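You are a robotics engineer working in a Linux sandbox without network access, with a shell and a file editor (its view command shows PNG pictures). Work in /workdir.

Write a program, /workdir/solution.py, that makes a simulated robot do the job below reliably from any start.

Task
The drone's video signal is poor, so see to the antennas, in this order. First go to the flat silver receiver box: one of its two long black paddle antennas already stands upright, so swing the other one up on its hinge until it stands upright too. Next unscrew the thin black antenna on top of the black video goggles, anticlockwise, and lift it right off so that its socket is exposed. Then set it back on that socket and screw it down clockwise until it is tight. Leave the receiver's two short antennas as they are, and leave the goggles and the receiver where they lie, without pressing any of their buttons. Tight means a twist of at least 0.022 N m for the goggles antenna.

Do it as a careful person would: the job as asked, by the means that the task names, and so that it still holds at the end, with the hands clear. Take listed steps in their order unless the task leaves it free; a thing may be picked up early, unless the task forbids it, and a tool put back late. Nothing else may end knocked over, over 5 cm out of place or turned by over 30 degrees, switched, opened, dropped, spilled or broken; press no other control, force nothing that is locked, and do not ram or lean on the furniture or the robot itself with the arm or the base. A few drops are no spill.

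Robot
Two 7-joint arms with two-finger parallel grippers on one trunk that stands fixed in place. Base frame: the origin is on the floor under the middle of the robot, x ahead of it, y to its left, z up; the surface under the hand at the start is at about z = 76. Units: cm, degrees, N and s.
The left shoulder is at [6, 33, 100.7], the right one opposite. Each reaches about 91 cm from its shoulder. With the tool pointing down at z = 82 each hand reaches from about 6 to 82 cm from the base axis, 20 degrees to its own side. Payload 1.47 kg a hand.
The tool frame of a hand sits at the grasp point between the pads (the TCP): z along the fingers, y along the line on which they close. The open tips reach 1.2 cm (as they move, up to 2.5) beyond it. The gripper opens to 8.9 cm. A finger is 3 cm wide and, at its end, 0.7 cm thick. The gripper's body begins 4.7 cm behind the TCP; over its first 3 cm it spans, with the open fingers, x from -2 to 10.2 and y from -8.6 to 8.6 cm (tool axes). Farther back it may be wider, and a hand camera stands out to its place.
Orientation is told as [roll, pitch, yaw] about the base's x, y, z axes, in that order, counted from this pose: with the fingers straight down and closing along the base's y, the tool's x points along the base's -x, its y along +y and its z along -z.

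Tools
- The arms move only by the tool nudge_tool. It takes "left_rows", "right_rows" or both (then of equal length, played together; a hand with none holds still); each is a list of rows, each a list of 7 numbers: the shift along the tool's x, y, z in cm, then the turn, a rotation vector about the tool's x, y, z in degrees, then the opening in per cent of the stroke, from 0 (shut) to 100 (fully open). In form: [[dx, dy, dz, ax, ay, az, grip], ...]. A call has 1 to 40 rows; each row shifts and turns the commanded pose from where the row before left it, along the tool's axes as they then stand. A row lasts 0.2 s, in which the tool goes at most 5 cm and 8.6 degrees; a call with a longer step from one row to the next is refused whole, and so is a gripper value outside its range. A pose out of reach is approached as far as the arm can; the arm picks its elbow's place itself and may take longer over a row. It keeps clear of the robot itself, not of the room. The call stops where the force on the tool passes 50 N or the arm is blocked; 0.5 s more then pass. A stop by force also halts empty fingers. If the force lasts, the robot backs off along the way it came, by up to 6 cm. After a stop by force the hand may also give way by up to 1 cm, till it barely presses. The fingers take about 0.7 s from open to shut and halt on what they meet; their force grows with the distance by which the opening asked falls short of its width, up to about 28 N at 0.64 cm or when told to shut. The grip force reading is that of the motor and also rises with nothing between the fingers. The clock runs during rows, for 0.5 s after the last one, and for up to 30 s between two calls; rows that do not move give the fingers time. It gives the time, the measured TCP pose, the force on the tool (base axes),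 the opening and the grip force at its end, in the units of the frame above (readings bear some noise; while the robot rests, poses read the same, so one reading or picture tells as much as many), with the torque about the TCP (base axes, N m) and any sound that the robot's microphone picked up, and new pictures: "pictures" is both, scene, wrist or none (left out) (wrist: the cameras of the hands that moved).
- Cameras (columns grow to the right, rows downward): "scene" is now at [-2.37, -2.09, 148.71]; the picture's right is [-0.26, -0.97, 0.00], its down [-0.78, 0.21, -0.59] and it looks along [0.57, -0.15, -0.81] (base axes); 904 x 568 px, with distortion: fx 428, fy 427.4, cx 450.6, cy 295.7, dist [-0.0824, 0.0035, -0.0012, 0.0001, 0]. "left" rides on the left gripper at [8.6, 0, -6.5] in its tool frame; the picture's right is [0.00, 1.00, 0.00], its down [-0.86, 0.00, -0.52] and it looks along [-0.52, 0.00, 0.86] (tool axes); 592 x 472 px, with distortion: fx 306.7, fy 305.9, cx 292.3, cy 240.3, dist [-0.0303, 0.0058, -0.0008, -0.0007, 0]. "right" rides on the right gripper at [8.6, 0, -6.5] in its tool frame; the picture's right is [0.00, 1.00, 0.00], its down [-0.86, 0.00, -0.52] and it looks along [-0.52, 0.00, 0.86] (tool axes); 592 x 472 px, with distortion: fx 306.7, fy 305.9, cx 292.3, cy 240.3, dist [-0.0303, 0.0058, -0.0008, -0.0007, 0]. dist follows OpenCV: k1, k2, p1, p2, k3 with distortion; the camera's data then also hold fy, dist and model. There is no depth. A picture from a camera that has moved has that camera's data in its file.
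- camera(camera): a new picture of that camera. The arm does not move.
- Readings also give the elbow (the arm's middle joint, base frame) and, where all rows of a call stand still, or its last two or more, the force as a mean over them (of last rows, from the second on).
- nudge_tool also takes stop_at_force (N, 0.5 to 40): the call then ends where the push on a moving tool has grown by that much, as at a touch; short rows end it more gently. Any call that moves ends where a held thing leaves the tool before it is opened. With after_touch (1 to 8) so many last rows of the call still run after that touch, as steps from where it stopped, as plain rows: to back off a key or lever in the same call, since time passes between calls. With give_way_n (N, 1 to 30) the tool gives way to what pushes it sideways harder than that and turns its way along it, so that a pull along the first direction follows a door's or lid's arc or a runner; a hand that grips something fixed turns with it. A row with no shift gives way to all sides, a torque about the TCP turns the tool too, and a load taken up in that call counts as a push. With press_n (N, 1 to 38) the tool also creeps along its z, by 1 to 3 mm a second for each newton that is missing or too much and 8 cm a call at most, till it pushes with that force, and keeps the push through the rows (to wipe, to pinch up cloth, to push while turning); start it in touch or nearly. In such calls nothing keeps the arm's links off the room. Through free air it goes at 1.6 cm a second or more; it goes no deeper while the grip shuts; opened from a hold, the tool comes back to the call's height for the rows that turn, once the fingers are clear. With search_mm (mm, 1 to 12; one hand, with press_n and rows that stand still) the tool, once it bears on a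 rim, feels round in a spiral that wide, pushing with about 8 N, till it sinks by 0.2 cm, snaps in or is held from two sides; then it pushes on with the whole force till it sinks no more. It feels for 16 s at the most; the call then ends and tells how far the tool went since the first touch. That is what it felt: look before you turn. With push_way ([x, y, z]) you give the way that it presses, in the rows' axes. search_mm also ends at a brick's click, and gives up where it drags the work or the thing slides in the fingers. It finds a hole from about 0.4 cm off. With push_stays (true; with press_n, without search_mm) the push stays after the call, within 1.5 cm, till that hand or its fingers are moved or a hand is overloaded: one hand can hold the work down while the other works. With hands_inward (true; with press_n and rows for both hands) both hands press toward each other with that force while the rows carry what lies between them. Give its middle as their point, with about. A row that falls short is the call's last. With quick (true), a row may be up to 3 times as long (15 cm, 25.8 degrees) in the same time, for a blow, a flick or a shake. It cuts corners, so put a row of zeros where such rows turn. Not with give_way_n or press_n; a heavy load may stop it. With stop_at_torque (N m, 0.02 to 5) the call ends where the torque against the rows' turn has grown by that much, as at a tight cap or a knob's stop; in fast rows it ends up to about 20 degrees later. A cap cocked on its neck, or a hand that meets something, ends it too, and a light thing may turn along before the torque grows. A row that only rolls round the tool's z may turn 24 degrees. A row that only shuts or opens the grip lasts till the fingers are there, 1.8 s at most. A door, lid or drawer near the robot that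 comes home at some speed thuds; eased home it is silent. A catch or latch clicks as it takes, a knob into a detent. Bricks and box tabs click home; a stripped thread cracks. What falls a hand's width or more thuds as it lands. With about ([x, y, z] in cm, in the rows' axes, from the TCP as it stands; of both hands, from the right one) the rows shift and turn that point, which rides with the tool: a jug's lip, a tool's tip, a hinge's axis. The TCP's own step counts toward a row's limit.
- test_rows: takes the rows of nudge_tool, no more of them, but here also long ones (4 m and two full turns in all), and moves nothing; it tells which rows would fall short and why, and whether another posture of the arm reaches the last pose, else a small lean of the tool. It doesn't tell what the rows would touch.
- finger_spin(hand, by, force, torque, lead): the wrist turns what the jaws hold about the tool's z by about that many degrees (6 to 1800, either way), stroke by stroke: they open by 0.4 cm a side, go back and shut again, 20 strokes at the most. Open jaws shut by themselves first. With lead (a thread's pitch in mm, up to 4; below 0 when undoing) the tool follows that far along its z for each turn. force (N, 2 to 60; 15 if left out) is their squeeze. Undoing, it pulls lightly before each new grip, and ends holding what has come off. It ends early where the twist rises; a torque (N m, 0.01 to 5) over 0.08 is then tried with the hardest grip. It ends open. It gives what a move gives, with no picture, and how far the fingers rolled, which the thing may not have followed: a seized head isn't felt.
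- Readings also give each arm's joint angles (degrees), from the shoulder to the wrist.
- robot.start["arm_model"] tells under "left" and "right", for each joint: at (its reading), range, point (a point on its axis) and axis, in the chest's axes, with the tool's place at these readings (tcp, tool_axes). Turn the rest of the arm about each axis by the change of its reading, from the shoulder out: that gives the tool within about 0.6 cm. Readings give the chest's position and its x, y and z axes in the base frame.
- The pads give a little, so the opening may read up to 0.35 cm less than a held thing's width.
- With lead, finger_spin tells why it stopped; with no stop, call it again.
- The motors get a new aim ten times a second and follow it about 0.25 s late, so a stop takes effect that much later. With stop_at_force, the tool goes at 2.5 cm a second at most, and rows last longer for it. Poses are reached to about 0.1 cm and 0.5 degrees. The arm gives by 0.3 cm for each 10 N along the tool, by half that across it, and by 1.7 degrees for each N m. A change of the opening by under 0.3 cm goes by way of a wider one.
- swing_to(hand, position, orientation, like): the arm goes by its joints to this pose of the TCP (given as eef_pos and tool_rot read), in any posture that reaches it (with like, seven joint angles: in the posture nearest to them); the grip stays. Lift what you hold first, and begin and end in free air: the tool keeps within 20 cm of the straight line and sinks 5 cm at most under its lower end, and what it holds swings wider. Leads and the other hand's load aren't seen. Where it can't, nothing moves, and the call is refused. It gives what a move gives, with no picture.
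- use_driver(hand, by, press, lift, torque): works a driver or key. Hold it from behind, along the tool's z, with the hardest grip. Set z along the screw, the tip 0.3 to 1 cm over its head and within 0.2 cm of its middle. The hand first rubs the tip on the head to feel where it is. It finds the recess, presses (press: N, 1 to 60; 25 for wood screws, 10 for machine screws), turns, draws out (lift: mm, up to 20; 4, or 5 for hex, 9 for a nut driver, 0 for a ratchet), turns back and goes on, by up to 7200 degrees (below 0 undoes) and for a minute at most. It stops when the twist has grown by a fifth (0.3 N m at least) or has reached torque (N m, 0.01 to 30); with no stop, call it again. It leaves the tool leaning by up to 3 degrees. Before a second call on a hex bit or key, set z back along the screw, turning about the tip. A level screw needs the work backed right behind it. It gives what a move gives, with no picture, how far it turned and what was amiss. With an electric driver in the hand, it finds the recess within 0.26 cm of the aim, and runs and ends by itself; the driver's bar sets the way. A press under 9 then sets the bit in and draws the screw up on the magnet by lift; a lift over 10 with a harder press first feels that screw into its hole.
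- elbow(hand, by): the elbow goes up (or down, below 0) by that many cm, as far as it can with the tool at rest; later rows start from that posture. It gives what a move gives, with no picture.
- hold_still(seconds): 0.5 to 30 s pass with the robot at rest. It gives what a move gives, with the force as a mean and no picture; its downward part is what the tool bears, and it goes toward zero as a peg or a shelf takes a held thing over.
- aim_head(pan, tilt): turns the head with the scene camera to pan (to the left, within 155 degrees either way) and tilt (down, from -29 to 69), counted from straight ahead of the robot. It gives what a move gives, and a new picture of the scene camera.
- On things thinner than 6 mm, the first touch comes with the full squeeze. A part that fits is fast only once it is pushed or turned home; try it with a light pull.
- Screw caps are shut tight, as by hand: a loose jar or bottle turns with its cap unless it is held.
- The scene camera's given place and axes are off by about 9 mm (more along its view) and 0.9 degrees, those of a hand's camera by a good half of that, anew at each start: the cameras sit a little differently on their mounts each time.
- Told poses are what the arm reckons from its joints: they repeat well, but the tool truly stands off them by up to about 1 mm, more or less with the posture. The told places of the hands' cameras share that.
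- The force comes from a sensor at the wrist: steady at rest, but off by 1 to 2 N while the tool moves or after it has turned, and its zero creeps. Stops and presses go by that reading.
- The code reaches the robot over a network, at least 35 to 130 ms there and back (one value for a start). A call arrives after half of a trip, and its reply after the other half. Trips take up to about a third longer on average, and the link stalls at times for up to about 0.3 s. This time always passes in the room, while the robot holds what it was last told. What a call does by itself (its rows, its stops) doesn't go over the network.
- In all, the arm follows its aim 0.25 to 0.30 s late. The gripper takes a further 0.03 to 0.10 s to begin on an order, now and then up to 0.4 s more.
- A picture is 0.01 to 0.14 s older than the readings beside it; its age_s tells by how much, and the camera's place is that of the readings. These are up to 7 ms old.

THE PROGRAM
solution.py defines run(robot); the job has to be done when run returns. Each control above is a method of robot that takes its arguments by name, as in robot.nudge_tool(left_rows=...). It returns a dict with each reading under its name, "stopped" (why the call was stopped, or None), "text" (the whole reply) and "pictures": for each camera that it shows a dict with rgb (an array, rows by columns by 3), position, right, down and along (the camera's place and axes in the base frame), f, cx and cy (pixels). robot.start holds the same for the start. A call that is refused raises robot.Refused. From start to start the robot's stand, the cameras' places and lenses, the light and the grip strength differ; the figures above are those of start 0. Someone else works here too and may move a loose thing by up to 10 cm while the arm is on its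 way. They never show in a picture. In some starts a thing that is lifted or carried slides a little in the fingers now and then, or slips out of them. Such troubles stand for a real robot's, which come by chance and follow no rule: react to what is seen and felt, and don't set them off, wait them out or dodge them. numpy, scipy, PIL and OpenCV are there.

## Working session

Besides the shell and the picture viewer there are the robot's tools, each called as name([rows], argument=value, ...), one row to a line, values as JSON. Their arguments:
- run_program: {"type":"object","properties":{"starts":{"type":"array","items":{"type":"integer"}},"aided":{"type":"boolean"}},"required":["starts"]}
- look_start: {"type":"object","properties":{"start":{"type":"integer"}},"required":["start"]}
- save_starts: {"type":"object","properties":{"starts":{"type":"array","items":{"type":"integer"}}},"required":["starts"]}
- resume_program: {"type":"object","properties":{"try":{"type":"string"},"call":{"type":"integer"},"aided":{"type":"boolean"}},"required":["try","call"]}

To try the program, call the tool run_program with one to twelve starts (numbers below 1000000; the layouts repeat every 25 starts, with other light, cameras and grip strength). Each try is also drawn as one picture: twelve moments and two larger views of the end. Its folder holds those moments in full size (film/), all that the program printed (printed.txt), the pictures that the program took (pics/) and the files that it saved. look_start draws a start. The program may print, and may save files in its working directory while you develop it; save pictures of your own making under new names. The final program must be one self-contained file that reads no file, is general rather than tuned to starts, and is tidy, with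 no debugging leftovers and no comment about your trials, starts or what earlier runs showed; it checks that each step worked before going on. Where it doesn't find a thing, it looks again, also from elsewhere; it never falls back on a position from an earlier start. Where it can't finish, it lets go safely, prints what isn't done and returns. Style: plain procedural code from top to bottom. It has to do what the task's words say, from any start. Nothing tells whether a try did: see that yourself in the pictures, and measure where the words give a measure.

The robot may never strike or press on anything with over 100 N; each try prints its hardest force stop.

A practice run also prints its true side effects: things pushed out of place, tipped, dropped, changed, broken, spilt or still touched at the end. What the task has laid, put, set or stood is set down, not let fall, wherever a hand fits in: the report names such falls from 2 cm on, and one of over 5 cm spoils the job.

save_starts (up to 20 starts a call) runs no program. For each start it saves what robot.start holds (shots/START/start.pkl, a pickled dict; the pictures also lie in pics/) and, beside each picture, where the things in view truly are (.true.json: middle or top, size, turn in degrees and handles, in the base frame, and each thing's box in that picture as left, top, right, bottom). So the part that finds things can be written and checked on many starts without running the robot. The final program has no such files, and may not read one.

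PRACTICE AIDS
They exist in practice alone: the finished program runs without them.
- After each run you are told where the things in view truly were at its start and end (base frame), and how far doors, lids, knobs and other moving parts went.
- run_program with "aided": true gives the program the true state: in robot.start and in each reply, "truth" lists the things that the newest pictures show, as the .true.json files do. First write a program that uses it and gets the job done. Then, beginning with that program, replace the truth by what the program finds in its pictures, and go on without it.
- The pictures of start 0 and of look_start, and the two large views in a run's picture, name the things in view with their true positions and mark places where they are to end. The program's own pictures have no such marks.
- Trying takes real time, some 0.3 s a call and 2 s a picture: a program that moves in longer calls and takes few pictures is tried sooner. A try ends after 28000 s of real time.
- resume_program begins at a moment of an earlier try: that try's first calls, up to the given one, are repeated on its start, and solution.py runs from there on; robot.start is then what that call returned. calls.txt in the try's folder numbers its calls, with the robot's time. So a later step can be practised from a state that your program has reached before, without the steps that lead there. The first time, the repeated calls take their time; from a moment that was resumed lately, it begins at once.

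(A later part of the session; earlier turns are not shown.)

run_program(starts=[2001,2102,2203,2304,2405,2506,2607,2708,2809,2910,3011,3112])

```text
start 2001: the program ran to its end; ended at 387 s after 273 calls; force stops 0; side effects: none; picture: runs/034_start2001/film.png
truly, at the start (base frame, cm): first receiver paddle antenna middle [63.6, 31.1, 78.7], turned to 13.7 degrees (shut 14.0, open 90.0); video goggles middle [48.1, -27.3, 80.3], turned -79.0 degrees; front right motor middle [68.7, -22.3, 97.0], turned to -0.0 degrees (shut 0.0, open 360.0); goggles antenna middle [54.1, -21.6, 88.5], turned -79.0 degrees; goggles power button middle [54.1, -23.8, 84.2], slid to -0.0 (shut 0.0, open 0.1); goggles channel up button middle [54.4, -25.0, 84.2], slid to -0.0 (shut 0.0, open 0.1); goggles band up button middle [54.7, -26.1, 84.2], slid to -0.0 (shut 0.0, open 0.1); goggles search button middle [53.4, -20.5, 84.3], slid to -0.0 (shut 0.0, open 0.1); goggles menu button middle [54.9, -27.2, 84.2], slid to -0.0 (shut 0.0, open 0.1); goggles band down button middle [55.3, -29.2, 84.2], slid to -0.0 (shut 0.0, open 0.1); goggles channel down button middle [55.6, -30.7, 84.2], slid to -0.0 (shut 0.0, open 0.1); transmitter power button middle [68.2, -18.3, 81.7], slid to -0.0 (shut 0.0, open 0.1); pitch stick middle [71.7, -23.7, 83.0], turned to 0.0 degrees (shut 0.0, open 25.0); transmitter bind button middle [68.6, -17.0, 81.7], slid to -0.0 (shut 0.0, open 0.1); transmitter beeper button middle [69.0, -15.7, 81.7], slid to -0.0 (shut 0.0, open 0.1); transmitter calibrate button middle [69.4, -14.3, 81.7], slid to -0.0 (shut 0.0, open 0.1)
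truly, at the end (base frame, cm): first receiver paddle antenna middle [61.4, 24.7, 83.7], turned to 89.0 degrees (shut 14.0, open 90.0); video goggles middle [48.4, -26.8, 80.3], turned -79.0 degrees; goggles antenna middle [53.3, -20.9, 88.5], turned 44.0 degrees; goggles top strap middle [37.8, -28.6, 80.2], its own corners [[40.1, -29.2, 84.3], [40.0, -26.8, 84.3], [34.8, -28.3, 76.3], [35.4, -30.6, 76.3]], 63% lying open; goggles band up button middle [54.9, -25.6, 84.2], slid to -0.0 (shut 0.0, open 0.1); goggles channel up button middle [54.6, -24.5, 84.2], slid to -0.0 (shut 0.0, open 0.1); goggles power button middle [54.3, -23.4, 84.2], slid to -0.0 (shut 0.0, open 0.1); goggles search button middle [53.6, -20.0, 84.3], slid to -0.0 (shut 0.0, open 0.1); second goggles side strap middle [37.9, -36.9, 77.4], its own corners [[42.4, -37.3, 81.5], [43.8, -36.3, 79.8], [33.8, -32.5, 76.3], [31.5, -33.1, 76.3]], 76% lying open; first goggles side strap middle [34.7, -21.1, 77.7], its own corners [[40.3, -19.7, 79.5], [39.0, -19.8, 81.6], [30.7, -26.8, 76.3], [33.1, -26.8, 76.3]], 60% lying open; goggles head pad middle [32.8, -29.8, 76.4], turned -84.0 degrees; front left motor middle [68.7, 23.7, 97.0], turned to -0.0 degrees (shut 0.0, open 360.0); front right motor middle [68.7, -22.3, 97.0], turned to -0.0 degrees (shut 0.0, open 360.0); second receiver paddle antenna middle [62.7, 21.5, 83.9], turned to 90.0 degrees (shut 13.0, open 90.0); first receiver stub antenna middle [56.8, 26.4, 77.2], turned to -0.0 degrees (shut 0.0, open 90.0); video receiver middle [55.9, 20.3, 77.0], turned -68.0 degrees
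truly, parts that move: first receiver paddle antenna turns from 14 (shut) to 90 (open) degrees: 13.7 at the start, 13.7 to 89 on the way, 89 at the end; front right motor turns from 0 (shut) to 360 (open) degrees: -0 at the start, -0 to -0 on the way, -0 at the end; goggles power button slides from 0 (shut) to 1 (open) mm: -0 at the start, -0 to -0 on the way, -0 at the end; goggles channel up button slides from 0 (shut) to 1 (open) mm: -0 at the start, -0 to -0 on the way, -0 at the end; goggles band up button slides from 0 (shut) to 1 (open) mm: -0 at the start, -0 to -0 on the way, -0 at the end; goggles search button slides from 0 (shut) to 1 (open) mm: -0 at the start, -0 to -0 on the way, -0 at the end; goggles menu button slides from 0 (shut) to 1 (open) mm: -0 at the start, -0 to -0 on the way, -0 at the end; goggles band down button slides from 0 (shut) to 1 (open) mm: -0 at the start, -0 to -0 on the way, -0 at the end
The antenna is tight at 0.040 N m.

start 2102: the program ran to its end; ended at 374 s after 268 calls; force stops 0; side effects: none; picture: runs/034_start2102/film.png
truly, at the start (base frame, cm): first receiver paddle antenna middle [63.6, 26.1, 78.7], turned to 13.7 degrees (shut 14.0, open 90.0); video goggles middle [48.1, -32.3, 80.3], turned -79.0 degrees; goggles antenna middle [54.1, -26.6, 88.5], turned -79.0 degrees; goggles search button middle [53.4, -25.5, 84.3], slid to -0.0 (shut 0.0, open 0.1); goggles power button middle [54.1, -28.8, 84.2], slid to -0.0 (shut 0.0, open 0.1); goggles channel up button middle [54.4, -30.0, 84.2], slid to -0.0 (shut 0.0, open 0.1); front right motor middle [68.7, -27.3, 97.0], turned to -0.0 degrees (shut 0.0, open 360.0); goggles band up button middle [54.7, -31.1, 84.2], slid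 to -0.0 (shut 0.0, open 0.1); goggles menu button middle [54.9, -32.2, 84.2], slid to -0.0 (shut 0.0, open 0.1); goggles band down button middle [55.3, -34.2, 84.2], slid to -0.0 (shut 0.0, open 0.1); goggles channel down button middle [55.6, -35.7, 84.2], slid to -0.0 (shut 0.0, open 0.1); transmitter power button middle [68.2, -23.3, 81.7], slid to -0.0 (shut 0.0, open 0.1); transmitter bind button middle [68.6, -22.0, 81.7], slid to -0.0 (shut 0.0, open 0.1); transmitter beeper button middle [69.0, -20.7, 81.7], slid to -0.0 (shut 0.0, open 0.1); transmitter calibrate button middle [69.4, -19.3, 81.7], slid to -0.0 (shut 0.0, open 0.1); pitch stick middle [71.7, -28.7, 83.0], turned to 0.0 degrees (shut 0.0, open 25.0)
truly, at the end (base frame, cm): first receiver paddle antenna middle [61.4, 19.7, 83.7], turned to 89.9 degrees (shut 14.0, open 90.0); video goggles middle [48.4, -31.8, 80.3], turned -81.0 degrees; goggles antenna middle [53.6, -26.1, 88.5], turned 42.0 degrees; goggles top strap middle [37.9, -33.3, 80.2], its own corners [[40.0, -33.8, 84.3], [40.0, -31.4, 84.3], [34.9, -33.1, 76.3], [35.6, -35.4, 76.3]], 60% lying open; goggles power button middle [54.5, -28.6, 84.2], slid to -0.0 (shut 0.0, open 0.1); goggles search button middle [53.9, -25.2, 84.3], slid to -0.0 (shut 0.0, open 0.1); first goggles side strap middle [34.8, -26.0, 77.7], its own corners [[40.6, -24.4, 79.5], [39.4, -24.3, 81.6], [30.7, -31.8, 76.3], [33.1, -31.6, 76.3]], 61% lying open; goggles head pad middle [33.0, -34.6, 76.3], turned -81.0 degrees; front right motor middle [68.7, -27.3, 97.0], turned to -0.0 degrees (shut 0.0, open 360.0); second goggles side strap middle [38.0, -41.9, 77.4], its own corners [[42.0, -42.0, 81.5], [43.4, -41.1, 79.8], [34.1, -37.3, 76.3], [31.8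, -38.1, 76.3]], 76% lying open; front left motor middle [68.7, 18.7, 97.0], turned to -0.0 degrees (shut 0.0, open 360.0); second receiver paddle antenna middle [62.7, 16.6, 83.9], turned to 90.0 degrees (shut 13.0, open 90.0); first receiver stub antenna middle [56.7, 21.5, 77.2], turned to -0.0 degrees (shut 0.0, open 90.0); video receiver middle [55.9, 15.3, 77.0], turned -67.0 degrees; transmitter power button middle [68.2, -23.3, 81.7], slid to -0.0 (shut 0.0, open 0.1); transmitter bind button middle [68.6, -22.0, 81.7], slid to -0.0 (shut 0.0, open 0.1)
truly, parts that move: first receiver paddle antenna turns from 14 (shut) to 90 (open) degrees: 13.7 at the start, 13.7 to 89.9 on the way, 89.9 at the end; goggles search button slides from 0 (shut) to 1 (open) mm: -0 at the start, -0 to -0 on the way, -0 at the end; goggles power button slides from 0 (shut) to 1 (open) mm: -0 at the start, -0 to -0 on the way, -0 at the end; goggles channel up button slides from 0 (shut) to 1 (open) mm: -0 at the start, -0 to -0 on the way, -0 at the end; front right motor turns from 0 (shut) to 360 (open) degrees: -0 at the start, -0 to -0 on the way, -0 at the end; goggles band up button slides from 0 (shut) to 1 (open) mm: -0 at the start, -0 to -0 on the way, -0 at the end; goggles menu button slides from 0 (shut) to 1 (open) mm: -0 at the start, -0 to -0 on the way, -0 at the end; goggles band down button slides from 0 (shut) to 1 (open) mm: -0 at the start, -0 to -0 on the way, -0 at the end
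The antenna is tight at 0.044 N m.

start 2203: the program ran to its end; ended at 376 s after 268 calls; force stops 0; side effects: none; picture: runs/034_start2203/film.png
truly, at the start (base frame, cm): first receiver paddle antenna middle [68.6, 26.1, 78.7], turned to 13.7 degrees (shut 14.0, open 90.0); video goggles middle [53.1, -32.3, 80.3], turned -79.0 degrees; goggles antenna middle [59.1, -26.6, 88.5], turned -79.0 degrees; goggles search button middle [58.4, -25.5, 84.3], slid to -0.0 (shut 0.0, open 0.1); goggles power button middle [59.1, -28.8, 84.2], slid to -0.0 (shut 0.0, open 0.1); first goggles side strap middle [39.6, -26.2, 77.7], its own corners [[45.1, -25.1, 79.5], [43.8, -25.2, 81.6], [35.7, -31.9, 76.3], [38.1, -31.9, 76.3]], 59% lying open; camera record button middle [70.9, -2.3, 90.6], slid to -0.0 (shut 0.0, open 0.1); goggles top strap middle [42.6, -34.0, 80.2], its own corners [[44.8, -34.6, 84.3], [44.7, -32.2, 84.3], [39.7, -33.6, 76.3], [40.2, -35.9, 76.3]], 61% lying open; camera power button middle [73.1, -7.7, 90.6], slid to -0.0 (shut 0.0, open 0.1); goggles band down button middle [60.3, -34.2, 84.2], slid to -0.0 (shut 0.0, open 0.1); action camera middle [73.1, -4.3, 90.1], turned -90.0 degrees; front right motor middle [73.7, -27.3, 97.0], turned to -0.0 degrees (shut 0.0, open 360.0); front left motor middle [73.7, 18.7, 97.0], turned to -0.0 degrees (shut 0.0, open 360.0); goggles channel down button middle [60.6, -35.7, 84.2], slid to -0.0 (shut 0.0, open 0.1); second receiver paddle antenna middle [67.7, 17.0, 83.9], turned to 90.0 degrees (shut 13.0, open 90.0); video receiver middle [61.0, 15.6, 77.0], turned -66.0 degrees
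truly, at the end (base frame, cm): first receiver paddle antenna middle [66.3, 19.8, 83.7], turned to 89.3 degrees (shut 14.0, open 90.0); video goggles middle [53.4, -31.9, 80.3], turned -78.0 degrees; goggles top strap middle [42.7, -33.8, 80.3], its own corners [[45.1, -34.3, 84.3], [45.0, -31.9, 84.3], [39.8, -33.4, 76.4], [40.3, -35.7, 76.4]], 64% lying open; goggles antenna middle [58.3, -26.0, 88.5], turned 46.0 degrees; first goggles side strap middle [39.7, -26.2, 77.7], its own corners [[45.3, -24.9, 79.5], [44.0, -24.9, 81.6], [35.7, -31.9, 76.3], [38.1, -31.8, 76.4]], 61% lying open; goggles head pad middle [37.8, -34.8, 76.4], turned -85.0 degrees; second goggles side strap middle [42.7, -41.9, 77.4], its own corners [[47.5, -42.4, 81.5], [48.9, -41.4, 79.8], [38.7, -37.6, 76.4], [36.4, -38.2, 76.3]], 75% lying open; front right motor middle [73.7, -27.3, 97.0], turned to -0.0 degrees (shut 0.0, open 360.0); front left motor middle [73.7, 18.7, 97.0], turned to -0.0 degrees (shut 0.0, open 360.0); first receiver stub antenna middle [61.7, 21.5, 77.2], turned to -0.0 degrees (shut 0.0, open 90.0); second receiver paddle antenna middle [67.7, 16.6, 83.9], turned to 90.0 degrees (shut 13.0, open 90.0); video receiver middle [60.9, 15.3, 77.0], turned -67.0 degrees; transmitter power button middle [73.2, -23.3, 81.7], slid to -0.0 (shut 0.0, open 0.1); transmitter bind button middle [73.6, -22.0, 81.7], slid to -0.0 (shut 0.0, open 0.1)
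truly, parts that move: first receiver paddle antenna turns from 14 (shut) to 90 (open) degrees: 13.7 at the start, 13.7 to 89.3 on the way, 89.3 at the end; goggles search button slides from 0 (shut) to 1 (open) mm: -0 at the start, -0 to -0 on the way, -0 at the end; goggles power button slides from 0 (shut) to 1 (open) mm: -0 at the start, -0 to -0 on the way, -0 at the end; camera record button slides from 0 (shut) to 1 (open) mm: -0 at the start, -0 to -0 on the way, -0 at the end; camera power button slides from 0 (shut) to 1 (open) mm: -0 at the start, -0 to -0 on the way, -0 at the end; goggles band down button slides from 0 (shut) to 1 (open) mm: -0 at the start, -0 to -0 on the way, -0 at the end; front right motor turns from 0 (shut) to 360 (open) degrees: -0 at the start, -0 to -0 on the way, -0 at the end; front left motor turns from 0 (shut) to 360 (open) degrees: -0 at the start, -0 to -0 on the way, -0 at the end
The antenna is tight at 0.060 N m.

start 2304: the program ran to its end; ended at 377 s after 272 calls; force stops 0; side effects: none; picture: runs/034_start2304/film.png
truly, at the start (base frame, cm): first receiver paddle antenna middle [63.6, 31.1, 78.7], turned to 13.7 degrees (shut 14.0, open 90.0); video goggles middle [48.1, -27.3, 80.3], turned -79.0 degrees; goggles antenna middle [54.1, -21.6, 88.5], turned -79.0 degrees; goggles search button middle [53.4, -20.4, 84.3], slid to -0.0 (shut 0.0, open 0.1); front left motor middle [68.7, 23.7, 97.0], turned to -0.0 degrees (shut 0.0, open 360.0); first goggles side strap middle [34.7, -21.2, 77.7], its own corners [[40.1, -20.1, 79.5], [38.8, -20.2, 81.6], [30.7, -26.9, 76.3], [33.1, -26.9, 76.3]], 59% lying open; second receiver paddle antenna middle [62.7, 22.0, 83.9], turned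 to 90.0 degrees (shut 13.0, open 90.0); camera record button middle [65.9, 2.7, 90.6], slid to -0.0 (shut 0.0, open 0.1); goggles top strap middle [37.6, -29.0, 80.2], its own corners [[39.8, -29.6, 84.3], [39.7, -27.2, 84.3], [34.7, -28.6, 76.3], [35.2, -30.9, 76.3]], 61% lying open; video receiver middle [56.0, 20.6, 77.0], turned -66.0 degrees; camera power button middle [68.1, -2.7, 90.6], slid to -0.0 (shut 0.0, open 0.1); front right motor middle [68.7, -22.3, 97.0], turned to -0.0 degrees (shut 0.0, open 360.0); first receiver stub antenna middle [56.7, 26.8, 77.2], turned to -0.0 degrees (shut 0.0, open 90.0); goggles band down button middle [55.3, -29.2, 84.2], slid to -0.0 (shut 0.0, open 0.1); action camera middle [68.1, 0.7, 90.1], turned -90.0 degrees; goggles channel down button middle [55.6, -30.7, 84.2], slid to -0.0 (shut 0.0, open 0.1)
truly, at the end (base frame, cm): first receiver paddle antenna middle [61.4, 24.7, 83.7], turned to 89.1 degrees (shut 14.0, open 90.0); video goggles middle [48.3, -26.6, 80.3], turned -78.0 degrees; goggles antenna middle [53.2, -20.7, 88.5], turned 44.0 degrees; goggles top strap middle [37.7, -28.6, 80.2], its own corners [[40.0, -29.1, 84.3], [39.9, -26.7, 84.3], [34.8, -28.3, 76.3], [35.4, -30.6, 76.3]], 62% lying open; goggles menu button middle [55.0, -26.5, 84.2], slid to -0.0 (shut 0.0, open 0.1); goggles band up button middle [54.8, -25.4, 84.2], slid to -0.0 (shut 0.0, open 0.1); goggles channel up button middle [54.5, -24.3, 84.2], slid to -0.0 (shut 0.0, open 0.1); goggles power button middle [54.2, -23.1, 84.2], slid to -0.0 (shut 0.0, open 0.1); goggles search button middle [53.4, -19.8, 84.3], slid to -0.0 (shut 0.0, open 0.1); second goggles side strap middle [37.8, -36.8, 77.4], its own corners [[42.4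, -37.2, 81.5], [43.8, -36.2, 79.8], [33.8, -32.5, 76.3], [31.5, -33.1, 76.3]], 74% lying open; first goggles side strap middle [34.6, -21.1, 77.7], its own corners [[40.2, -19.6, 79.5], [38.9, -19.7, 81.6], [30.7, -26.8, 76.3], [33.1, -26.8, 76.3]], 61% lying open; goggles head pad middle [32.8, -29.8, 76.3], turned -84.0 degrees; front left motor middle [68.7, 23.7, 97.0], turned to -0.0 degrees (shut 0.0, open 360.0); front right motor middle [68.7, -22.3, 97.0], turned to -0.0 degrees (shut 0.0, open 360.0); second receiver paddle antenna middle [62.7, 21.5, 83.9], turned to 90.0 degrees (shut 13.0, open 90.0); first receiver stub antenna middle [56.7, 26.4, 77.2], turned to -0.0 degrees (shut 0.0, open 90.0)
truly, parts that move: first receiver paddle antenna turns from 14 (shut) to 90 (open) degrees: 13.7 at the start, 13.7 to 89.1 on the way, 89.1 at the end; goggles search button slides from 0 (shut) to 1 (open) mm: -0 at the start, -0 to -0 on the way, -0 at the end; front left motor turns from 0 (shut) to 360 (open) degrees: -0 at the start, -0 to -0 on the way, -0 at the end; second receiver paddle antenna turns from 13 (shut) to 90 (open) degrees: 90 at the start, 90 to 90 on the way, 90 at the end; camera record button slides from 0 (shut) to 1 (open) mm: -0 at the start, -0 to -0 on the way, -0 at the end; camera power button slides from 0 (shut) to 1 (open) mm: -0 at the start, -0 to -0 on the way, -0 at the end; front right motor turns from 0 (shut) to 360 (open) degrees: -0 at the start, -0 to -0 on the way, -0 at the end; first receiver stub antenna turns from 0 (shut) to 90 (open) degrees: -0 at the start, -0 to -0 on the way, -0 at the end
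The antenna is tight at 0.056 N m.

start 2405: the program ran to its end; ended at 387 s after 276 calls; force stops 0; side effects: none; picture: runs/034_start2405/film.png
truly, at the start (base frame, cm): first receiver paddle antenna middle [63.6, 26.1, 78.7], turned to 13.7 degrees (shut 14.0, open 90.0); video goggles middle [48.1, -32.3, 80.3], turned -79.0 degrees; front left motor middle [68.7, 18.7, 97.0], turned to -0.0 degrees (shut 0.0, open 360.0); second receiver paddle antenna middle [62.7, 17.0, 83.9], turned to 90.0 degrees (shut 13.0, open 90.0); goggles antenna middle [54.1, -26.6, 88.5], turned -79.0 degrees; video receiver middle [56.0, 15.6, 77.0], turned -66.0 degrees; goggles search button middle [53.4, -25.5, 84.3], slid to -0.0 (shut 0.0, open 0.1); first receiver stub antenna middle [56.7, 21.8, 77.2], turned to -0.0 degrees (shut 0.0, open 90.0); camera record button middle [65.9, -2.3, 90.6], slid to -0.0 (shut 0.0, open 0.1); first goggles side strap middle [34.6, -26.2, 77.7], its own corners [[40.1, -25.1, 79.5], [38.8, -25.2, 81.6], [30.7, -31.9, 76.3], [33.1, -31.9, 76.3]], 59% lying open; second receiver stub antenna middle [61.2, 12.1, 77.2], turned to -0.0 degrees (shut 0.0, open 90.0); goggles top strap middle [37.6, -34.0, 80.2], its own corners [[39.8, -34.6, 84.3], [39.7, -32.2, 84.3], [34.7, -33.6, 76.3], [35.2, -35.9, 76.3]], 61% lying open; camera power button middle [68.1, -7.7, 90.6], slid to -0.0 (shut 0.0, open 0.1); front right motor middle [68.7, -27.3, 97.0], turned to -0.0 degrees (shut 0.0, open 360.0); action camera middle [68.1, -4.3, 90.1], turned -90.0 degrees; goggles band down button middle [55.3, -34.2, 84.2], slid to -0.0 (shut 0.0, open 0.1)
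truly, at the end (base frame, cm): first receiver paddle antenna middle [61.3, 19.8, 83.7], turned to 89.1 degrees (shut 14.0, open 90.0); video goggles middle [48.0, -31.6, 80.3], turned -84.0 degrees; goggles antenna middle [53.5, -26.2, 88.5], turned 40.0 degrees; goggles top strap middle [37.7, -33.0, 80.2], its own corners [[39.6, -33.3, 84.3], [39.7, -30.9, 84.3], [34.9, -33.0, 76.3], [35.6, -35.3, 76.3]], 61% lying open; goggles power button middle [54.3, -28.7, 84.2], slid to -0.0 (shut 0.0, open 0.1); goggles channel up button middle [54.5, -29.8, 84.2], slid to -0.0 (shut 0.0, open 0.1); goggles search button middle [53.8, -25.3, 84.3], slid to -0.0 (shut 0.0, open 0.1); first goggles side strap middle [34.7, -25.9, 77.7], its own corners [[40.6, -23.9, 79.5], [39.3, -23.8, 81.6], [30.7, -31.8, 76.3], [33.1, -31.6, 76.3]], 64% lying open; goggles head pad middle [33.0, -34.5, 76.3], turned -80.0 degrees; front right motor middle [68.7, -27.3, 97.0], turned to -0.0 degrees (shut 0.0, open 360.0); second goggles side strap middle [37.9, -41.9, 77.4], its own corners [[41.2, -41.6, 81.5], [42.7, -40.7, 79.8], [34.2, -37.2, 76.3], [31.9, -38.0, 76.3]], 77% lying open; front left motor middle [68.7, 18.7, 97.0], turned to -0.0 degrees (shut 0.0, open 360.0); second receiver paddle antenna middle [62.7, 16.6, 83.9], turned to 90.0 degrees (shut 13.0, open 90.0); first receiver stub antenna middle [56.7, 21.4, 77.2], turned to -0.0 degrees (shut 0.0, open 90.0); video receiver middle [55.9, 15.3, 77.0], turned -67.0 degrees; transmitter power button middle [68.2, -23.3, 81.7], slid to -0.0 (shut 0.0, open 0.1)
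truly, parts that move: first receiver paddle antenna turns from 14 (shut) to 90 (open) degrees: 13.7 at the start, 13.7 to 89.1 on the way, 89.1 at the end; front left motor turns from 0 (shut) to 360 (open) degrees: -0 at the start, -0 to -0 on the way, -0 at the end; second receiver paddle antenna turns from 13 (shut) to 90 (open) degrees: 90 at the start, 90 to 90 on the way, 90 at the end; goggles search button slides from 0 (shut) to 1 (open) mm: -0 at the start, -0 to -0 on the way, -0 at the end; first receiver stub antenna turns from 0 (shut) to 90 (open) degrees: -0 at the start, -0 to -0 on the way, -0 at the end; camera record button slides from 0 (shut) to 1 (open) mm: -0 at the start, -0 to -0 on the way, -0 at the end; second receiver stub antenna turns from 0 (shut) to 90 (open) degrees: -0 at the start, -0 to -0 on the way, -0 at the end; camera power button slides from 0 (shut) to 1 (open) mm: -0 at the start, -0 to -0 on the way, -0 at the end
The antenna is tight at 0.055 N m.

start 2506: the program ran to its end; ended at 375 s after 268 calls; force stops 0; side effects: none; picture: runs/034_start2506/film.png
truly, at the start (base frame, cm): first receiver paddle antenna middle [68.6, 26.1, 78.7], turned to 13.7 degrees (shut 14.0, open 90.0); video goggles middle [53.1, -32.3, 80.3], turned -79.0 degrees; goggles antenna middle [59.1, -26.6, 88.5], turned -79.0 degrees; goggles search button middle [58.4, -25.5, 84.3], slid to -0.0 (shut 0.0, open 0.1); first goggles side strap middle [39.6, -26.2, 77.7], its own corners [[45.1, -25.1, 79.5], [43.8, -25.2, 81.6], [35.7, -31.9, 76.3], [38.1, -31.9, 76.3]], 59% lying open; goggles top strap middle [42.6, -34.0, 80.2], its own corners [[44.8, -34.6, 84.3], [44.7, -32.2, 84.3], [39.7, -33.6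, 76.3], [40.2, -35.9, 76.3]], 61% lying open; goggles head pad middle [37.7, -34.9, 76.3], turned -87.0 degrees; front right motor middle [73.7, -27.3, 97.0], turned to -0.0 degrees (shut 0.0, open 360.0); second goggles side strap middle [42.4, -42.1, 77.4], its own corners [[47.1, -42.7, 81.5], [48.5, -41.7, 79.8], [38.5, -37.7, 76.3], [36.2, -38.2, 76.3]], 76% lying open; camera power button middle [73.1, -7.7, 90.6], slid to -0.0 (shut 0.0, open 0.1); camera record button middle [70.9, -2.3, 90.6], slid to -0.0 (shut 0.0, open 0.1); action camera middle [73.1, -4.3, 90.1], turned -90.0 degrees; transmitter power button middle [73.2, -23.3, 81.7], slid to -0.0 (shut 0.0, open 0.1); transmitter bind button middle [73.6, -22.0, 81.7], slid to -0.0 (shut 0.0, open 0.1); transmitter beeper button middle [74.0, -20.7, 81.7], slid to -0.0 (shut 0.0, open 0.1); transmitter calibrate button middle [74.4, -19.3, 81.7], slid to -0.0 (shut 0.0, open 0.1)
truly, at the end (base frame, cm): first receiver paddle antenna middle [66.5, 19.7, 83.7], turned to 89.7 degrees (shut 14.0, open 90.0); video goggles middle [53.2, -31.9, 80.3], turned -78.0 degrees; goggles top strap middle [42.6, -33.9, 80.2], its own corners [[44.9, -34.5, 84.3], [44.8, -32.1, 84.3], [39.7, -33.5, 76.3], [40.2, -35.9, 76.3]], 61% lying open; goggles antenna middle [58.0, -25.9, 88.5], turned 46.0 degrees; first goggles side strap middle [39.6, -26.2, 77.7], its own corners [[45.0, -25.0, 79.5], [43.7, -25.0, 81.6], [35.7, -31.9, 76.3], [38.1, -31.9, 76.3]], 62% lying open; goggles head pad middle [37.7, -34.9, 76.3], turned -86.0 degrees; second goggles side strap middle [42.6, -42.0, 77.4], its own corners [[47.4, -42.5, 81.5], [48.8, -41.5, 79.8], [38.6, -37.7, 76.3], [36.2, -38.2, 76.3]], 73% lying open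; front right motor middle [73.7, -27.3, 97.0], turned to -0.0 degrees (shut 0.0, open 360.0); front left motor middle [73.7, 18.7, 97.0], turned to -0.0 degrees (shut 0.0, open 360.0); first receiver stub antenna middle [61.9, 21.5, 77.2], turned to -0.0 degrees (shut 0.0, open 90.0); second receiver paddle antenna middle [67.8, 16.6, 83.9], turned to 90.0 degrees (shut 13.0, open 90.0); video receiver middle [61.0, 15.4, 77.0], turned -68.0 degrees; transmitter power button middle [73.2, -23.3, 81.7], slid to -0.0 (shut 0.0, open 0.1); transmitter bind button middle [73.6, -22.0, 81.7], slid to -0.0 (shut 0.0, open 0.1)
truly, parts that move: first receiver paddle antenna turns from 14 (shut) to 90 (open) degrees: 13.7 at the start, 13.7 to 89.7 on the way, 89.7 at the end; goggles search button slides from 0 (shut) to 1 (open) mm: -0 at the start, -0 to -0 on the way, -0 at the end; front right motor turns from 0 (shut) to 360 (open) degrees: -0 at the start, -0 to -0 on the way, -0 at the end; camera power button slides from 0 (shut) to 1 (open) mm: -0 at the start, -0 to -0 on the way, -0 at the end; camera record button slides from 0 (shut) to 1 (open) mm: -0 at the start, -0 to -0 on the way, -0 at the end; transmitter power button slides from 0 (shut) to 1 (open) mm: -0 at the start, -0 to -0 on the way, -0 at the end; transmitter bind button slides from 0 (shut) to 1 (open) mm: -0 at the start, -0 to -0 on the way, -0 at the end; transmitter beeper button slides from 0 (shut) to 1 (open) mm: -0 at the start, -0 to -0 on the way, -0 at the end
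The antenna is tight at 0.048 N m.

start 2607: the program ran to its end; ended at 373 s after 270 calls; force stops 0; side effects: none; picture: runs/034_start2607/film.png
truly, at the start (base frame, cm): first receiver paddle antenna middle [63.6, 31.1, 78.7], turned to 13.7 degrees (shut 14.0, open 90.0); video goggles middle [48.1, -27.3, 80.3], turned -79.0 degrees; goggles antenna middle [54.1, -21.6, 88.5], turned -79.0 degrees; goggles search button middle [53.4, -20.5, 84.3], slid to -0.0 (shut 0.0, open 0.1); goggles power button middle [54.1, -23.8, 84.2], slid to -0.0 (shut 0.0, open 0.1); goggles channel up button middle [54.4, -25.0, 84.2], slid to -0.0 (shut 0.0, open 0.1); front left motor middle [68.7, 23.7, 97.0], turned to -0.0 degrees (shut 0.0, open 360.0); goggles band up button middle [54.7, -26.1, 84.2], slid to -0.0 (shut 0.0, open 0.1); goggles menu button middle [54.9, -27.2, 84.2], slid to -0.0 (shut 0.0, open 0.1); second receiver paddle antenna middle [62.7, 22.0, 83.9], turned to 90.0 degrees (shut 13.0, open 90.0); goggles band down button middle [55.3, -29.2, 84.2], slid to -0.0 (shut 0.0, open 0.1); first goggles side strap middle [34.6, -21.2, 77.7], its own corners [[40.1, -20.1, 79.5], [38.8, -20.2, 81.6], [30.7, -26.9, 76.3], [33.1, -26.9, 76.3]], 59% lying open; goggles channel down button middle [55.6, -30.7, 84.2], slid to -0.0 (shut 0.0, open 0.1); goggles top strap middle [37.6, -29.0, 80.2], its own corners [[39.8, -29.6, 84.3], [39.7, -27.2, 84.3], [34.7, -28.6, 76.3], [35.2, -30.9, 76.3]], 61% lying open; first receiver stub antenna middle [56.7, 26.8, 77.2], turned to -0.0 degrees (shut 0.0, open 90.0); camera power button middle [68.1, -2.7, 90.6], slid to -0.0 (shut 0.0, open 0.1)
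truly, at the end (base frame, cm): first receiver paddle antenna middle [61.4, 24.7, 83.7], turned to 89.7 degrees (shut 14.0, open 90.0); video goggles middle [48.4, -26.9, 80.3], turned -78.0 degrees; goggles antenna middle [53.3, -20.9, 88.5], turned 45.0 degrees; goggles top strap middle [37.7, -28.9, 80.3], its own corners [[40.2, -29.5, 84.3], [40.0, -27.1, 84.3], [34.7, -28.5, 76.4], [35.2, -30.8, 76.4]], 67% lying open; goggles band up button middle [54.9, -25.6, 84.2], slid to -0.0 (shut 0.0, open 0.1); goggles channel up button middle [54.6, -24.5, 84.2], slid to -0.0 (shut 0.0, open 0.1); goggles power button middle [54.3, -23.3, 84.2], slid to -0.0 (shut 0.0, open 0.1); goggles search button middle [53.5, -20.0, 84.3], slid to -0.0 (shut 0.0, open 0.1); second goggles side strap middle [37.7, -36.9, 77.4], its own corners [[42.7, -37.5, 81.5], [44.0, -36.5, 79.8], [33.6, -32.6, 76.4], [31.3, -33.2, 76.3]], 75% lying open; first goggles side strap middle [34.7, -21.2, 77.7], its own corners [[40.2, -20.0, 79.5], [38.9, -20.1, 81.6], [30.7, -26.9, 76.3], [33.1, -26.9, 76.4]], 61% lying open; goggles head pad middle [32.7, -29.9, 76.4], turned -86.0 degrees; front left motor middle [68.7, 23.7, 97.0], turned to -0.0 degrees (shut 0.0, open 360.0); front right motor middle [68.7, -22.3, 97.0], turned to -0.0 degrees (shut 0.0, open 360.0); second receiver paddle antenna middle [62.7, 21.6, 83.9], turned to 90.0 degrees (shut 13.0, open 90.0); first receiver stub antenna middle [56.8, 26.5, 77.2], turned to -0.0 degrees (shut 0.0, open 90.0); video receiver middle [55.9, 20.3, 77.0], turned -67.0 degrees
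truly, parts that move: first receiver paddle antenna turns from 14 (shut) to 90 (open) degrees: 13.7 at the start, 13.7 to 89.7 on the way, 89.7 at the end; goggles search button slides from 0 (shut) to 1 (open) mm: -0 at the start, -0 to -0 on the way, -0 at the end; goggles power button slides from 0 (shut) to 1 (open) mm: -0 at the start, -0 to -0 on the way, -0 at the end; goggles channel up button slides from 0 (shut) to 1 (open) mm: -0 at the start, -0 to -0 on the way, -0 at the end; front left motor turns from 0 (shut) to 360 (open) degrees: -0 at the start, -0 to -0 on the way, -0 at the end; goggles band up button slides from 0 (shut) to 1 (open) mm: -0 at the start, -0 to -0 on the way, -0 at the end; goggles menu button slides from 0 (shut) to 1 (open) mm: -0 at the start, -0 to -0 on the way, -0 at the end; second receiver paddle antenna turns from 13 (shut) to 90 (open) degrees: 90 at the start, 90 to 90 on the way, 90 at the end
The antenna is tight at 0.042 N m.

start 2708: the program ran to its end; ended at 378 s after 271 calls; force stops 0; side effects: none; picture: runs/034_start2708/film.png
truly, at the start (base frame, cm): first receiver paddle antenna middle [68.6, 31.1, 78.7], turned to 13.7 degrees (shut 14.0, open 90.0); video goggles middle [53.1, -27.3, 80.3], turned -79.0 degrees; goggles antenna middle [59.1, -21.6, 88.5], turned -79.0 degrees; goggles search button middle [58.4, -20.5, 84.3], slid to -0.0 (shut 0.0, open 0.1); goggles power button middle [59.1, -23.8, 84.2], slid to -0.0 (shut 0.0, open 0.1); first goggles side strap middle [39.6, -21.2, 77.7], its own corners [[45.1, -20.1, 79.5], [43.8, -20.2, 81.6], [35.7, -26.9, 76.3], [38.1, -26.9, 76.3]], 59% lying open; goggles channel up button middle [59.4, -25.0, 84.2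], slid to -0.0 (shut 0.0, open 0.1); goggles top strap middle [42.6, -29.0, 80.2], its own corners [[44.8, -29.6, 84.3], [44.7, -27.2, 84.3], [39.7, -28.6, 76.3], [40.2, -30.9, 76.3]], 61% lying open; front left motor middle [73.7, 23.7, 97.0], turned to -0.0 degrees (shut 0.0, open 360.0); first receiver stub antenna middle [61.7, 26.8, 77.2], turned to -0.0 degrees (shut 0.0, open 90.0); second receiver paddle antenna middle [67.7, 22.0, 83.9], turned to 90.0 degrees (shut 13.0, open 90.0); goggles channel down button middle [60.6, -30.7, 84.2], slid to -0.0 (shut 0.0, open 0.1); video receiver middle [61.0, 20.6, 77.0], turned -66.0 degrees; goggles head pad middle [37.7, -29.9, 76.3], turned -87.0 degrees; camera power button middle [73.1, -2.7, 90.6], slid to -0.0 (shut 0.0, open 0.1); camera record button middle [70.9, 2.7, 90.6], slid to -0.0 (shut 0.0, open 0.1)
truly, at the end (base frame, cm): first receiver paddle antenna middle [66.4, 24.6, 83.7], turned to 89.4 degrees (shut 14.0, open 90.0); video goggles middle [53.2, -27.0, 80.3], turned -81.0 degrees; goggles top strap middle [42.7, -28.6, 80.2], its own corners [[44.8, -29.1, 84.3], [44.8, -26.7, 84.3], [39.8, -28.4, 76.3], [40.3, -30.7, 76.3]], 62% lying open; goggles antenna middle [58.3, -21.3, 88.5], turned 45.0 degrees; goggles head pad middle [37.8, -29.8, 76.3], turned -84.0 degrees; first goggles side strap middle [39.7, -21.1, 77.7], its own corners [[45.4, -19.7, 79.5], [44.1, -19.7, 81.6], [35.7, -26.9, 76.3], [38.1, -26.8, 76.3]], 60% lying open; second goggles side strap middle [42.6, -37.0, 77.4], its own corners [[46.9, -37.3, 81.5], [48.3, -36.3, 79.8], [38.7, -32.6, 76.3], [36.4, -33.2, 76.3]], 76% lying open; goggles search button middle [58.6, -20.3, 84.3], slid to -0.0 (shut 0.0,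 open 0.1); front left motor middle [73.7, 23.7, 97.0], turned to -0.0 degrees (shut 0.0, open 360.0); front right motor middle [73.7, -22.3, 97.0], turned to -0.0 degrees (shut 0.0, open 360.0); first receiver stub antenna middle [61.8, 26.4, 77.2], turned to -0.0 degrees (shut 0.0, open 90.0); second receiver paddle antenna middle [67.7, 21.4, 83.9], turned to 90.0 degrees (shut 13.0, open 90.0); video receiver middle [60.9, 20.2, 77.0], turned -68.0 degrees; second receiver stub antenna middle [66.1, 16.6, 77.2], turned to -0.0 degrees (shut 0.0, open 90.0)
truly, parts that move: first receiver paddle antenna turns from 14 (shut) to 90 (open) degrees: 13.7 at the start, 13.7 to 89.5 on the way, 89.4 at the end; goggles search button slides from 0 (shut) to 1 (open) mm: -0 at the start, -0 to -0 on the way, -0 at the end; goggles power button slides from 0 (shut) to 1 (open) mm: -0 at the start, -0 to -0 on the way, -0 at the end; goggles channel up button slides from 0 (shut) to 1 (open) mm: -0 at the start, -0 to -0 on the way, -0 at the end; front left motor turns from 0 (shut) to 360 (open) degrees: -0 at the start, -0 to -0 on the way, -0 at the end; first receiver stub antenna turns from 0 (shut) to 90 (open) degrees: -0 at the start, -0 to -0 on the way, -0 at the end; second receiver paddle antenna turns from 13 (shut) to 90 (open) degrees: 90 at the start, 90 to 90 on the way, 90 at the end; goggles channel down button slides from 0 (shut) to 1 (open) mm: -0 at the start, -0 to -0 on the way, -0 at the end
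The antenna is tight at 0.051 N m.

start 2809: the program ran to its end; ended at 394 s after 270 calls; force stops 0; side effects: none; picture: runs/034_start2809/film.png
truly, at the start (base frame, cm): first receiver paddle antenna middle [68.6, 26.1, 78.7], turned to 13.7 degrees (shut 14.0, open 90.0); video goggles middle [53.1, -32.3, 80.3], turned -79.0 degrees; goggles antenna middle [59.1, -26.6, 88.5], turned -79.0 degrees; goggles search button middle [58.4, -25.4, 84.3], slid to -0.0 (shut 0.0, open 0.1); first goggles side strap middle [39.7, -26.2, 77.7], its own corners [[45.1, -25.1, 79.5], [43.8, -25.2, 81.6], [35.7, -31.9, 76.3], [38.1, -31.9, 76.3]], 59% lying open; goggles channel up button middle [59.4, -29.9, 84.2], slid to -0.0 (shut 0.0, open 0.1); goggles band up button middle [59.7, -31.1, 84.2], slid to -0.0 (shut 0.0, open 0.1); goggles top strap middle [42.6, -34.0, 80.2], its own corners [[44.8, -34.6, 84.3], [44.7, -32.2, 84.3], [39.7, -33.6, 76.3], [40.2, -35.9, 76.3]], 61% lying open; goggles menu button middle [59.9, -32.2, 84.2], slid to -0.0 (shut 0.0, open 0.1); camera record button middle [70.9, -2.3, 90.6], slid to -0.0 (shut 0.0, open 0.1); camera power button middle [73.1, -7.7, 90.6], slid to -0.0 (shut 0.0, open 0.1); goggles band down button middle [60.3, -34.2, 84.2], slid to -0.0 (shut 0.0, open 0.1); action camera middle [73.1, -4.3, 90.1], turned -90.0 degrees; goggles channel down button middle [60.6, -35.7, 84.2], slid to -0.0 (shut 0.0, open 0.1); front left motor middle [73.7, 18.7, 97.0], turned to -0.0 degrees (shut 0.0, open 360.0); goggles head pad middle [37.7, -34.9, 76.3], turned -87.0 degrees
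truly, at the end (base frame, cm): first receiver paddle antenna middle [66.4, 19.7, 83.7], turned to 89.6 degrees (shut 14.0, open 90.0); video goggles middle [53.4, -31.9, 80.3], turned -78.0 degrees; goggles top strap middle [42.7, -33.7, 80.2], its own corners [[45.1, -34.2, 84.3], [45.0, -31.9, 84.3], [39.8, -33.4, 76.3], [40.3, -35.7, 76.3]], 63% lying open; goggles antenna middle [58.3, -26.0, 88.5], turned 45.0 degrees; first goggles side strap middle [39.7, -26.1, 77.7], its own corners [[45.3, -24.8, 79.5], [44.0, -24.8, 81.5], [35.7, -31.9, 76.3], [38.1, -31.8, 76.3]], 60% lying open; goggles head pad middle [37.8, -34.8, 76.4], turned -84.0 degrees; second goggles side strap middle [42.8, -41.9, 77.4], its own corners [[47.5, -42.3, 81.4], [48.8, -41.3, 79.7], [38.8, -37.5, 76.3], [36.4, -38.2, 76.3]], 73% lying open; front right motor middle [73.7, -27.3, 97.0], turned to -0.0 degrees (shut 0.0, open 360.0); front left motor middle [73.7, 18.7, 97.0], turned to -0.0 degrees (shut 0.0, open 360.0); first receiver stub antenna middle [61.7, 21.4, 77.2], turned to -0.0 degrees (shut 0.0, open 90.0); second receiver paddle antenna middle [67.7, 16.5, 83.9], turned to 90.0 degrees (shut 13.0, open 90.0); video receiver middle [60.9, 15.3, 77.0], turned -68.0 degrees; transmitter power button middle [73.2, -23.3, 81.7], slid to -0.0 (shut 0.0, open 0.1); transmitter bind button middle [73.6, -22.0, 81.7], slid to -0.0 (shut 0.0, open 0.1)
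truly, parts that move: first receiver paddle antenna turns from 14 (shut) to 90 (open) degrees: 13.7 at the start, 13.7 to 89.6 on the way, 89.6 at the end; goggles search button slides from 0 (shut) to 1 (open) mm: -0 at the start, -0 to -0 on the way, -0 at the end; goggles channel up button slides from 0 (shut) to 1 (open) mm: -0 at the start, -0 to -0 on the way, -0 at the end; goggles band up button slides from 0 (shut) to 1 (open) mm: -0 at the start, -0 to -0 on the way, -0 at the end; goggles menu button slides from 0 (shut) to 1 (open) mm: -0 at the start, -0 to -0 on the way, -0 at the end; camera record button slides from 0 (shut) to 1 (open) mm: -0 at the start, -0 to -0 on the way, -0 at the end; camera power button slides from 0 (shut) to 1 (open) mm: -0 at the start, -0 to -0 on the way, -0 at the end; goggles band down button slides from 0 (shut) to 1 (open) mm: -0 at the start, -0 to -0 on the way, -0 at the end
The antenna is tight at 0.034 N m.

start 2910: the program ran to its end; ended at 362 s after 272 calls; force stops 0; side effects: none; picture: runs/034_start2910/film.png
truly, at the start (base frame, cm): first receiver paddle antenna middle [63.6, 31.1, 78.7], turned to 13.7 degrees (shut 14.0, open 90.0); video goggles middle [48.1, -27.3, 80.3], turned -79.0 degrees; front left motor middle [68.7, 23.7, 97.0], turned to -0.0 degrees (shut 0.0, open 360.0); second receiver paddle antenna middle [62.7, 22.0, 83.9], turned to 90.0 degrees (shut 13.0, open 90.0); goggles antenna middle [54.1, -21.6, 88.5], turned -79.0 degrees; video receiver middle [56.0, 20.6, 77.0], turned -66.0 degrees; first receiver stub antenna middle [56.7, 26.8, 77.2], turned to -0.0 degrees (shut 0.0, open 90.0); goggles search button middle [53.4, -20.5, 84.3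], slid to -0.0 (shut 0.0, open 0.1); first goggles side strap middle [34.6, -21.2, 77.7], its own corners [[40.1, -20.1, 79.5], [38.8, -20.2, 81.6], [30.7, -26.9, 76.3], [33.1, -26.9, 76.3]], 59% lying open; goggles top strap middle [37.6, -29.0, 80.2], its own corners [[39.8, -29.6, 84.3], [39.7, -27.2, 84.3], [34.7, -28.6, 76.3], [35.2, -30.9, 76.3]], 61% lying open; second receiver stub antenna middle [61.2, 17.1, 77.2], turned to -0.0 degrees (shut 0.0, open 90.0); camera record button middle [65.9, 2.7, 90.6], slid to -0.0 (shut 0.0, open 0.1); goggles band down button middle [55.3, -29.2, 84.2], slid to -0.0 (shut 0.0, open 0.1); goggles channel down button middle [55.6, -30.7, 84.2], slid to -0.0 (shut 0.0, open 0.1); front right motor middle [68.7, -22.3, 97.0], turned to -0.0 degrees (shut 0.0, open 360.0); goggles head pad middle [32.7, -29.9, 76.3], turned -87.0 degrees
truly, at the end (base frame, cm): first receiver paddle antenna middle [61.4, 24.7, 83.7], turned to 89.3 degrees (shut 14.0, open 90.0); video goggles middle [48.2, -26.7, 80.3], turned -80.0 degrees; goggles antenna middle [53.3, -20.9, 88.5], turned 42.0 degrees; goggles top strap middle [37.7, -28.4, 80.2], its own corners [[39.8, -28.8, 84.3], [39.8, -26.4, 84.3], [34.8, -28.2, 76.3], [35.4, -30.5, 76.3]], 62% lying open; goggles menu button middle [54.9, -26.8, 84.2], slid to -0.0 (shut 0.0, open 0.1); goggles band up button middle [54.7, -25.7, 84.2], slid to -0.0 (shut 0.0, open 0.1); goggles band down button middle [55.3, -28.8, 84.2], slid to -0.0 (shut 0.0, open 0.1); goggles channel up button middle [54.5, -24.5, 84.2], slid to -0.0 (shut 0.0, open 0.1); goggles power button middle [54.2, -23.4, 84.2], slid to -0.0 (shut 0.0, open 0.1); goggles search button middle [53.5, -20.0,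 84.3], slid to -0.0 (shut 0.0, open 0.1); second goggles side strap middle [37.8, -36.9, 77.4], its own corners [[41.9, -37.0, 81.5], [43.3, -36.0, 79.8], [33.9, -32.4, 76.3], [31.6, -33.1, 76.3]], 77% lying open; first goggles side strap middle [34.7, -21.0, 77.7], its own corners [[40.3, -19.4, 79.5], [39.0, -19.4, 81.6], [30.7, -26.8, 76.3], [33.0, -26.7, 76.3]], 61% lying open; goggles head pad middle [32.9, -29.7, 76.3], turned -83.0 degrees; front left motor middle [68.7, 23.7, 97.0], turned to -0.0 degrees (shut 0.0, open 360.0); front right motor middle [68.7, -22.3, 97.0], turned to -0.0 degrees (shut 0.0, open 360.0); second receiver paddle antenna middle [62.7, 21.5, 83.9], turned to 90.0 degrees (shut 13.0, open 90.0)
truly, parts that move: first receiver paddle antenna turns from 14 (shut) to 90 (open) degrees: 13.7 at the start, 13.7 to 89.3 on the way, 89.3 at the end; front left motor turns from 0 (shut) to 360 (open) degrees: -0 at the start, -0 to -0 on the way, -0 at the end; second receiver paddle antenna turns from 13 (shut) to 90 (open) degrees: 90 at the start, 90 to 90 on the way, 90 at the end; first receiver stub antenna turns from 0 (shut) to 90 (open) degrees: -0 at the start, -0 to -0 on the way, -0 at the end; goggles search button slides from 0 (shut) to 1 (open) mm: -0 at the start, -0 to -0 on the way, -0 at the end; second receiver stub antenna turns from 0 (shut) to 90 (open) degrees: -0 at the start, -0 to -0 on the way, -0 at the end; camera record button slides from 0 (shut) to 1 (open) mm: -0 at the start, -0 to -0 on the way, -0 at the end; goggles band down button slides from 0 (shut) to 1 (open) mm: -0 at the start, -0 to -0 on the way, -0 at the end
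The antenna is tight at 0.043 N m.

start 3011: the program ran to its end; ended at 383 s after 269 calls; force stops 0; side effects: none; picture: runs/034_start3011/film.png
truly, at the start (base frame, cm): first receiver paddle antenna middle [63.6, 26.1, 78.7], turned to 13.7 degrees (shut 14.0, open 90.0); video goggles middle [48.1, -32.3, 80.3], turned -79.0 degrees; goggles antenna middle [54.1, -26.6, 88.5], turned -79.0 degrees; front right motor middle [68.7, -27.3, 97.0], turned to -0.0 degrees (shut 0.0, open 360.0); goggles search button middle [53.4, -25.5, 84.3], slid to -0.0 (shut 0.0, open 0.1); goggles power button middle [54.1, -28.8, 84.2], slid to -0.0 (shut 0.0, open 0.1); goggles channel up button middle [54.4, -30.0, 84.2], slid to -0.0 (shut 0.0, open 0.1); goggles band up button middle [54.7, -31.1, 84.2], slid to -0.0 (shut 0.0, open 0.1); goggles menu button middle [54.9, -32.2, 84.2], slid to -0.0 (shut 0.0, open 0.1); goggles band down button middle [55.3, -34.2, 84.2], slid to -0.0 (shut 0.0, open 0.1); goggles channel down button middle [55.6, -35.7, 84.2], slid to -0.0 (shut 0.0, open 0.1); transmitter power button middle [68.2, -23.3, 81.7], slid to -0.0 (shut 0.0, open 0.1); transmitter bind button middle [68.6, -22.0, 81.7], slid to -0.0 (shut 0.0, open 0.1); transmitter beeper button middle [69.0, -20.7, 81.7], slid to -0.0 (shut 0.0, open 0.1); pitch stick middle [71.7, -28.7, 83.0], turned to 0.0 degrees (shut 0.0, open 25.0); transmitter calibrate button middle [69.4, -19.3, 81.7], slid to -0.0 (shut 0.0, open 0.1)
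truly, at the end (base frame, cm): first receiver paddle antenna middle [61.5, 19.7, 83.7], turned to 89.1 degrees (shut 14.0, open 90.0); video goggles middle [48.2, -32.0, 80.3], turned -78.0 degrees; goggles antenna middle [53.1, -26.0, 88.5], turned 45.0 degrees; goggles top strap middle [37.6, -33.9, 80.2], its own corners [[40.0, -34.5, 84.3], [39.8, -32.1, 84.3], [34.7, -33.5, 76.3], [35.2, -35.9, 76.3]], 61% lying open; goggles search button middle [53.3, -25.1, 84.3], slid to -0.0 (shut 0.0, open 0.1); goggles power button middle [54.1, -28.4, 84.2], slid to -0.0 (shut 0.0, open 0.1); first goggles side strap middle [34.6, -26.2, 77.7], its own corners [[40.0, -25.0, 79.5], [38.8, -25.1, 81.6], [30.7, -31.9, 76.3], [33.1, -31.9, 76.3]], 61% lying open; goggles head pad middle [32.7, -34.9, 76.3], turned -86.0 degrees; front right motor middle [68.7, -27.3, 97.0], turned to -0.0 degrees (shut 0.0, open 360.0); second goggles side strap middle [37.6, -42.0, 77.4], its own corners [[42.4, -42.6, 81.5], [43.8, -41.5, 79.8], [33.6, -37.7, 76.3], [31.2, -38.2, 76.3]], 74% lying open; front left motor middle [68.7, 18.7, 97.0], turned to -0.0 degrees (shut 0.0, open 360.0); second receiver paddle antenna middle [62.8, 16.5, 83.9], turned to 90.0 degrees (shut 13.0, open 90.0); first receiver stub antenna middle [56.8, 21.5, 77.2], turned to -0.0 degrees (shut 0.0, open 90.0); video receiver middle [55.9, 15.3, 77.0], turned -68.0 degrees; transmitter power button middle [68.2, -23.3, 81.7], slid to -0.0 (shut 0.0, open 0.1); transmitter bind button middle [68.6, -22.0, 81.7], slid to -0.0 (shut 0.0, open 0.1)
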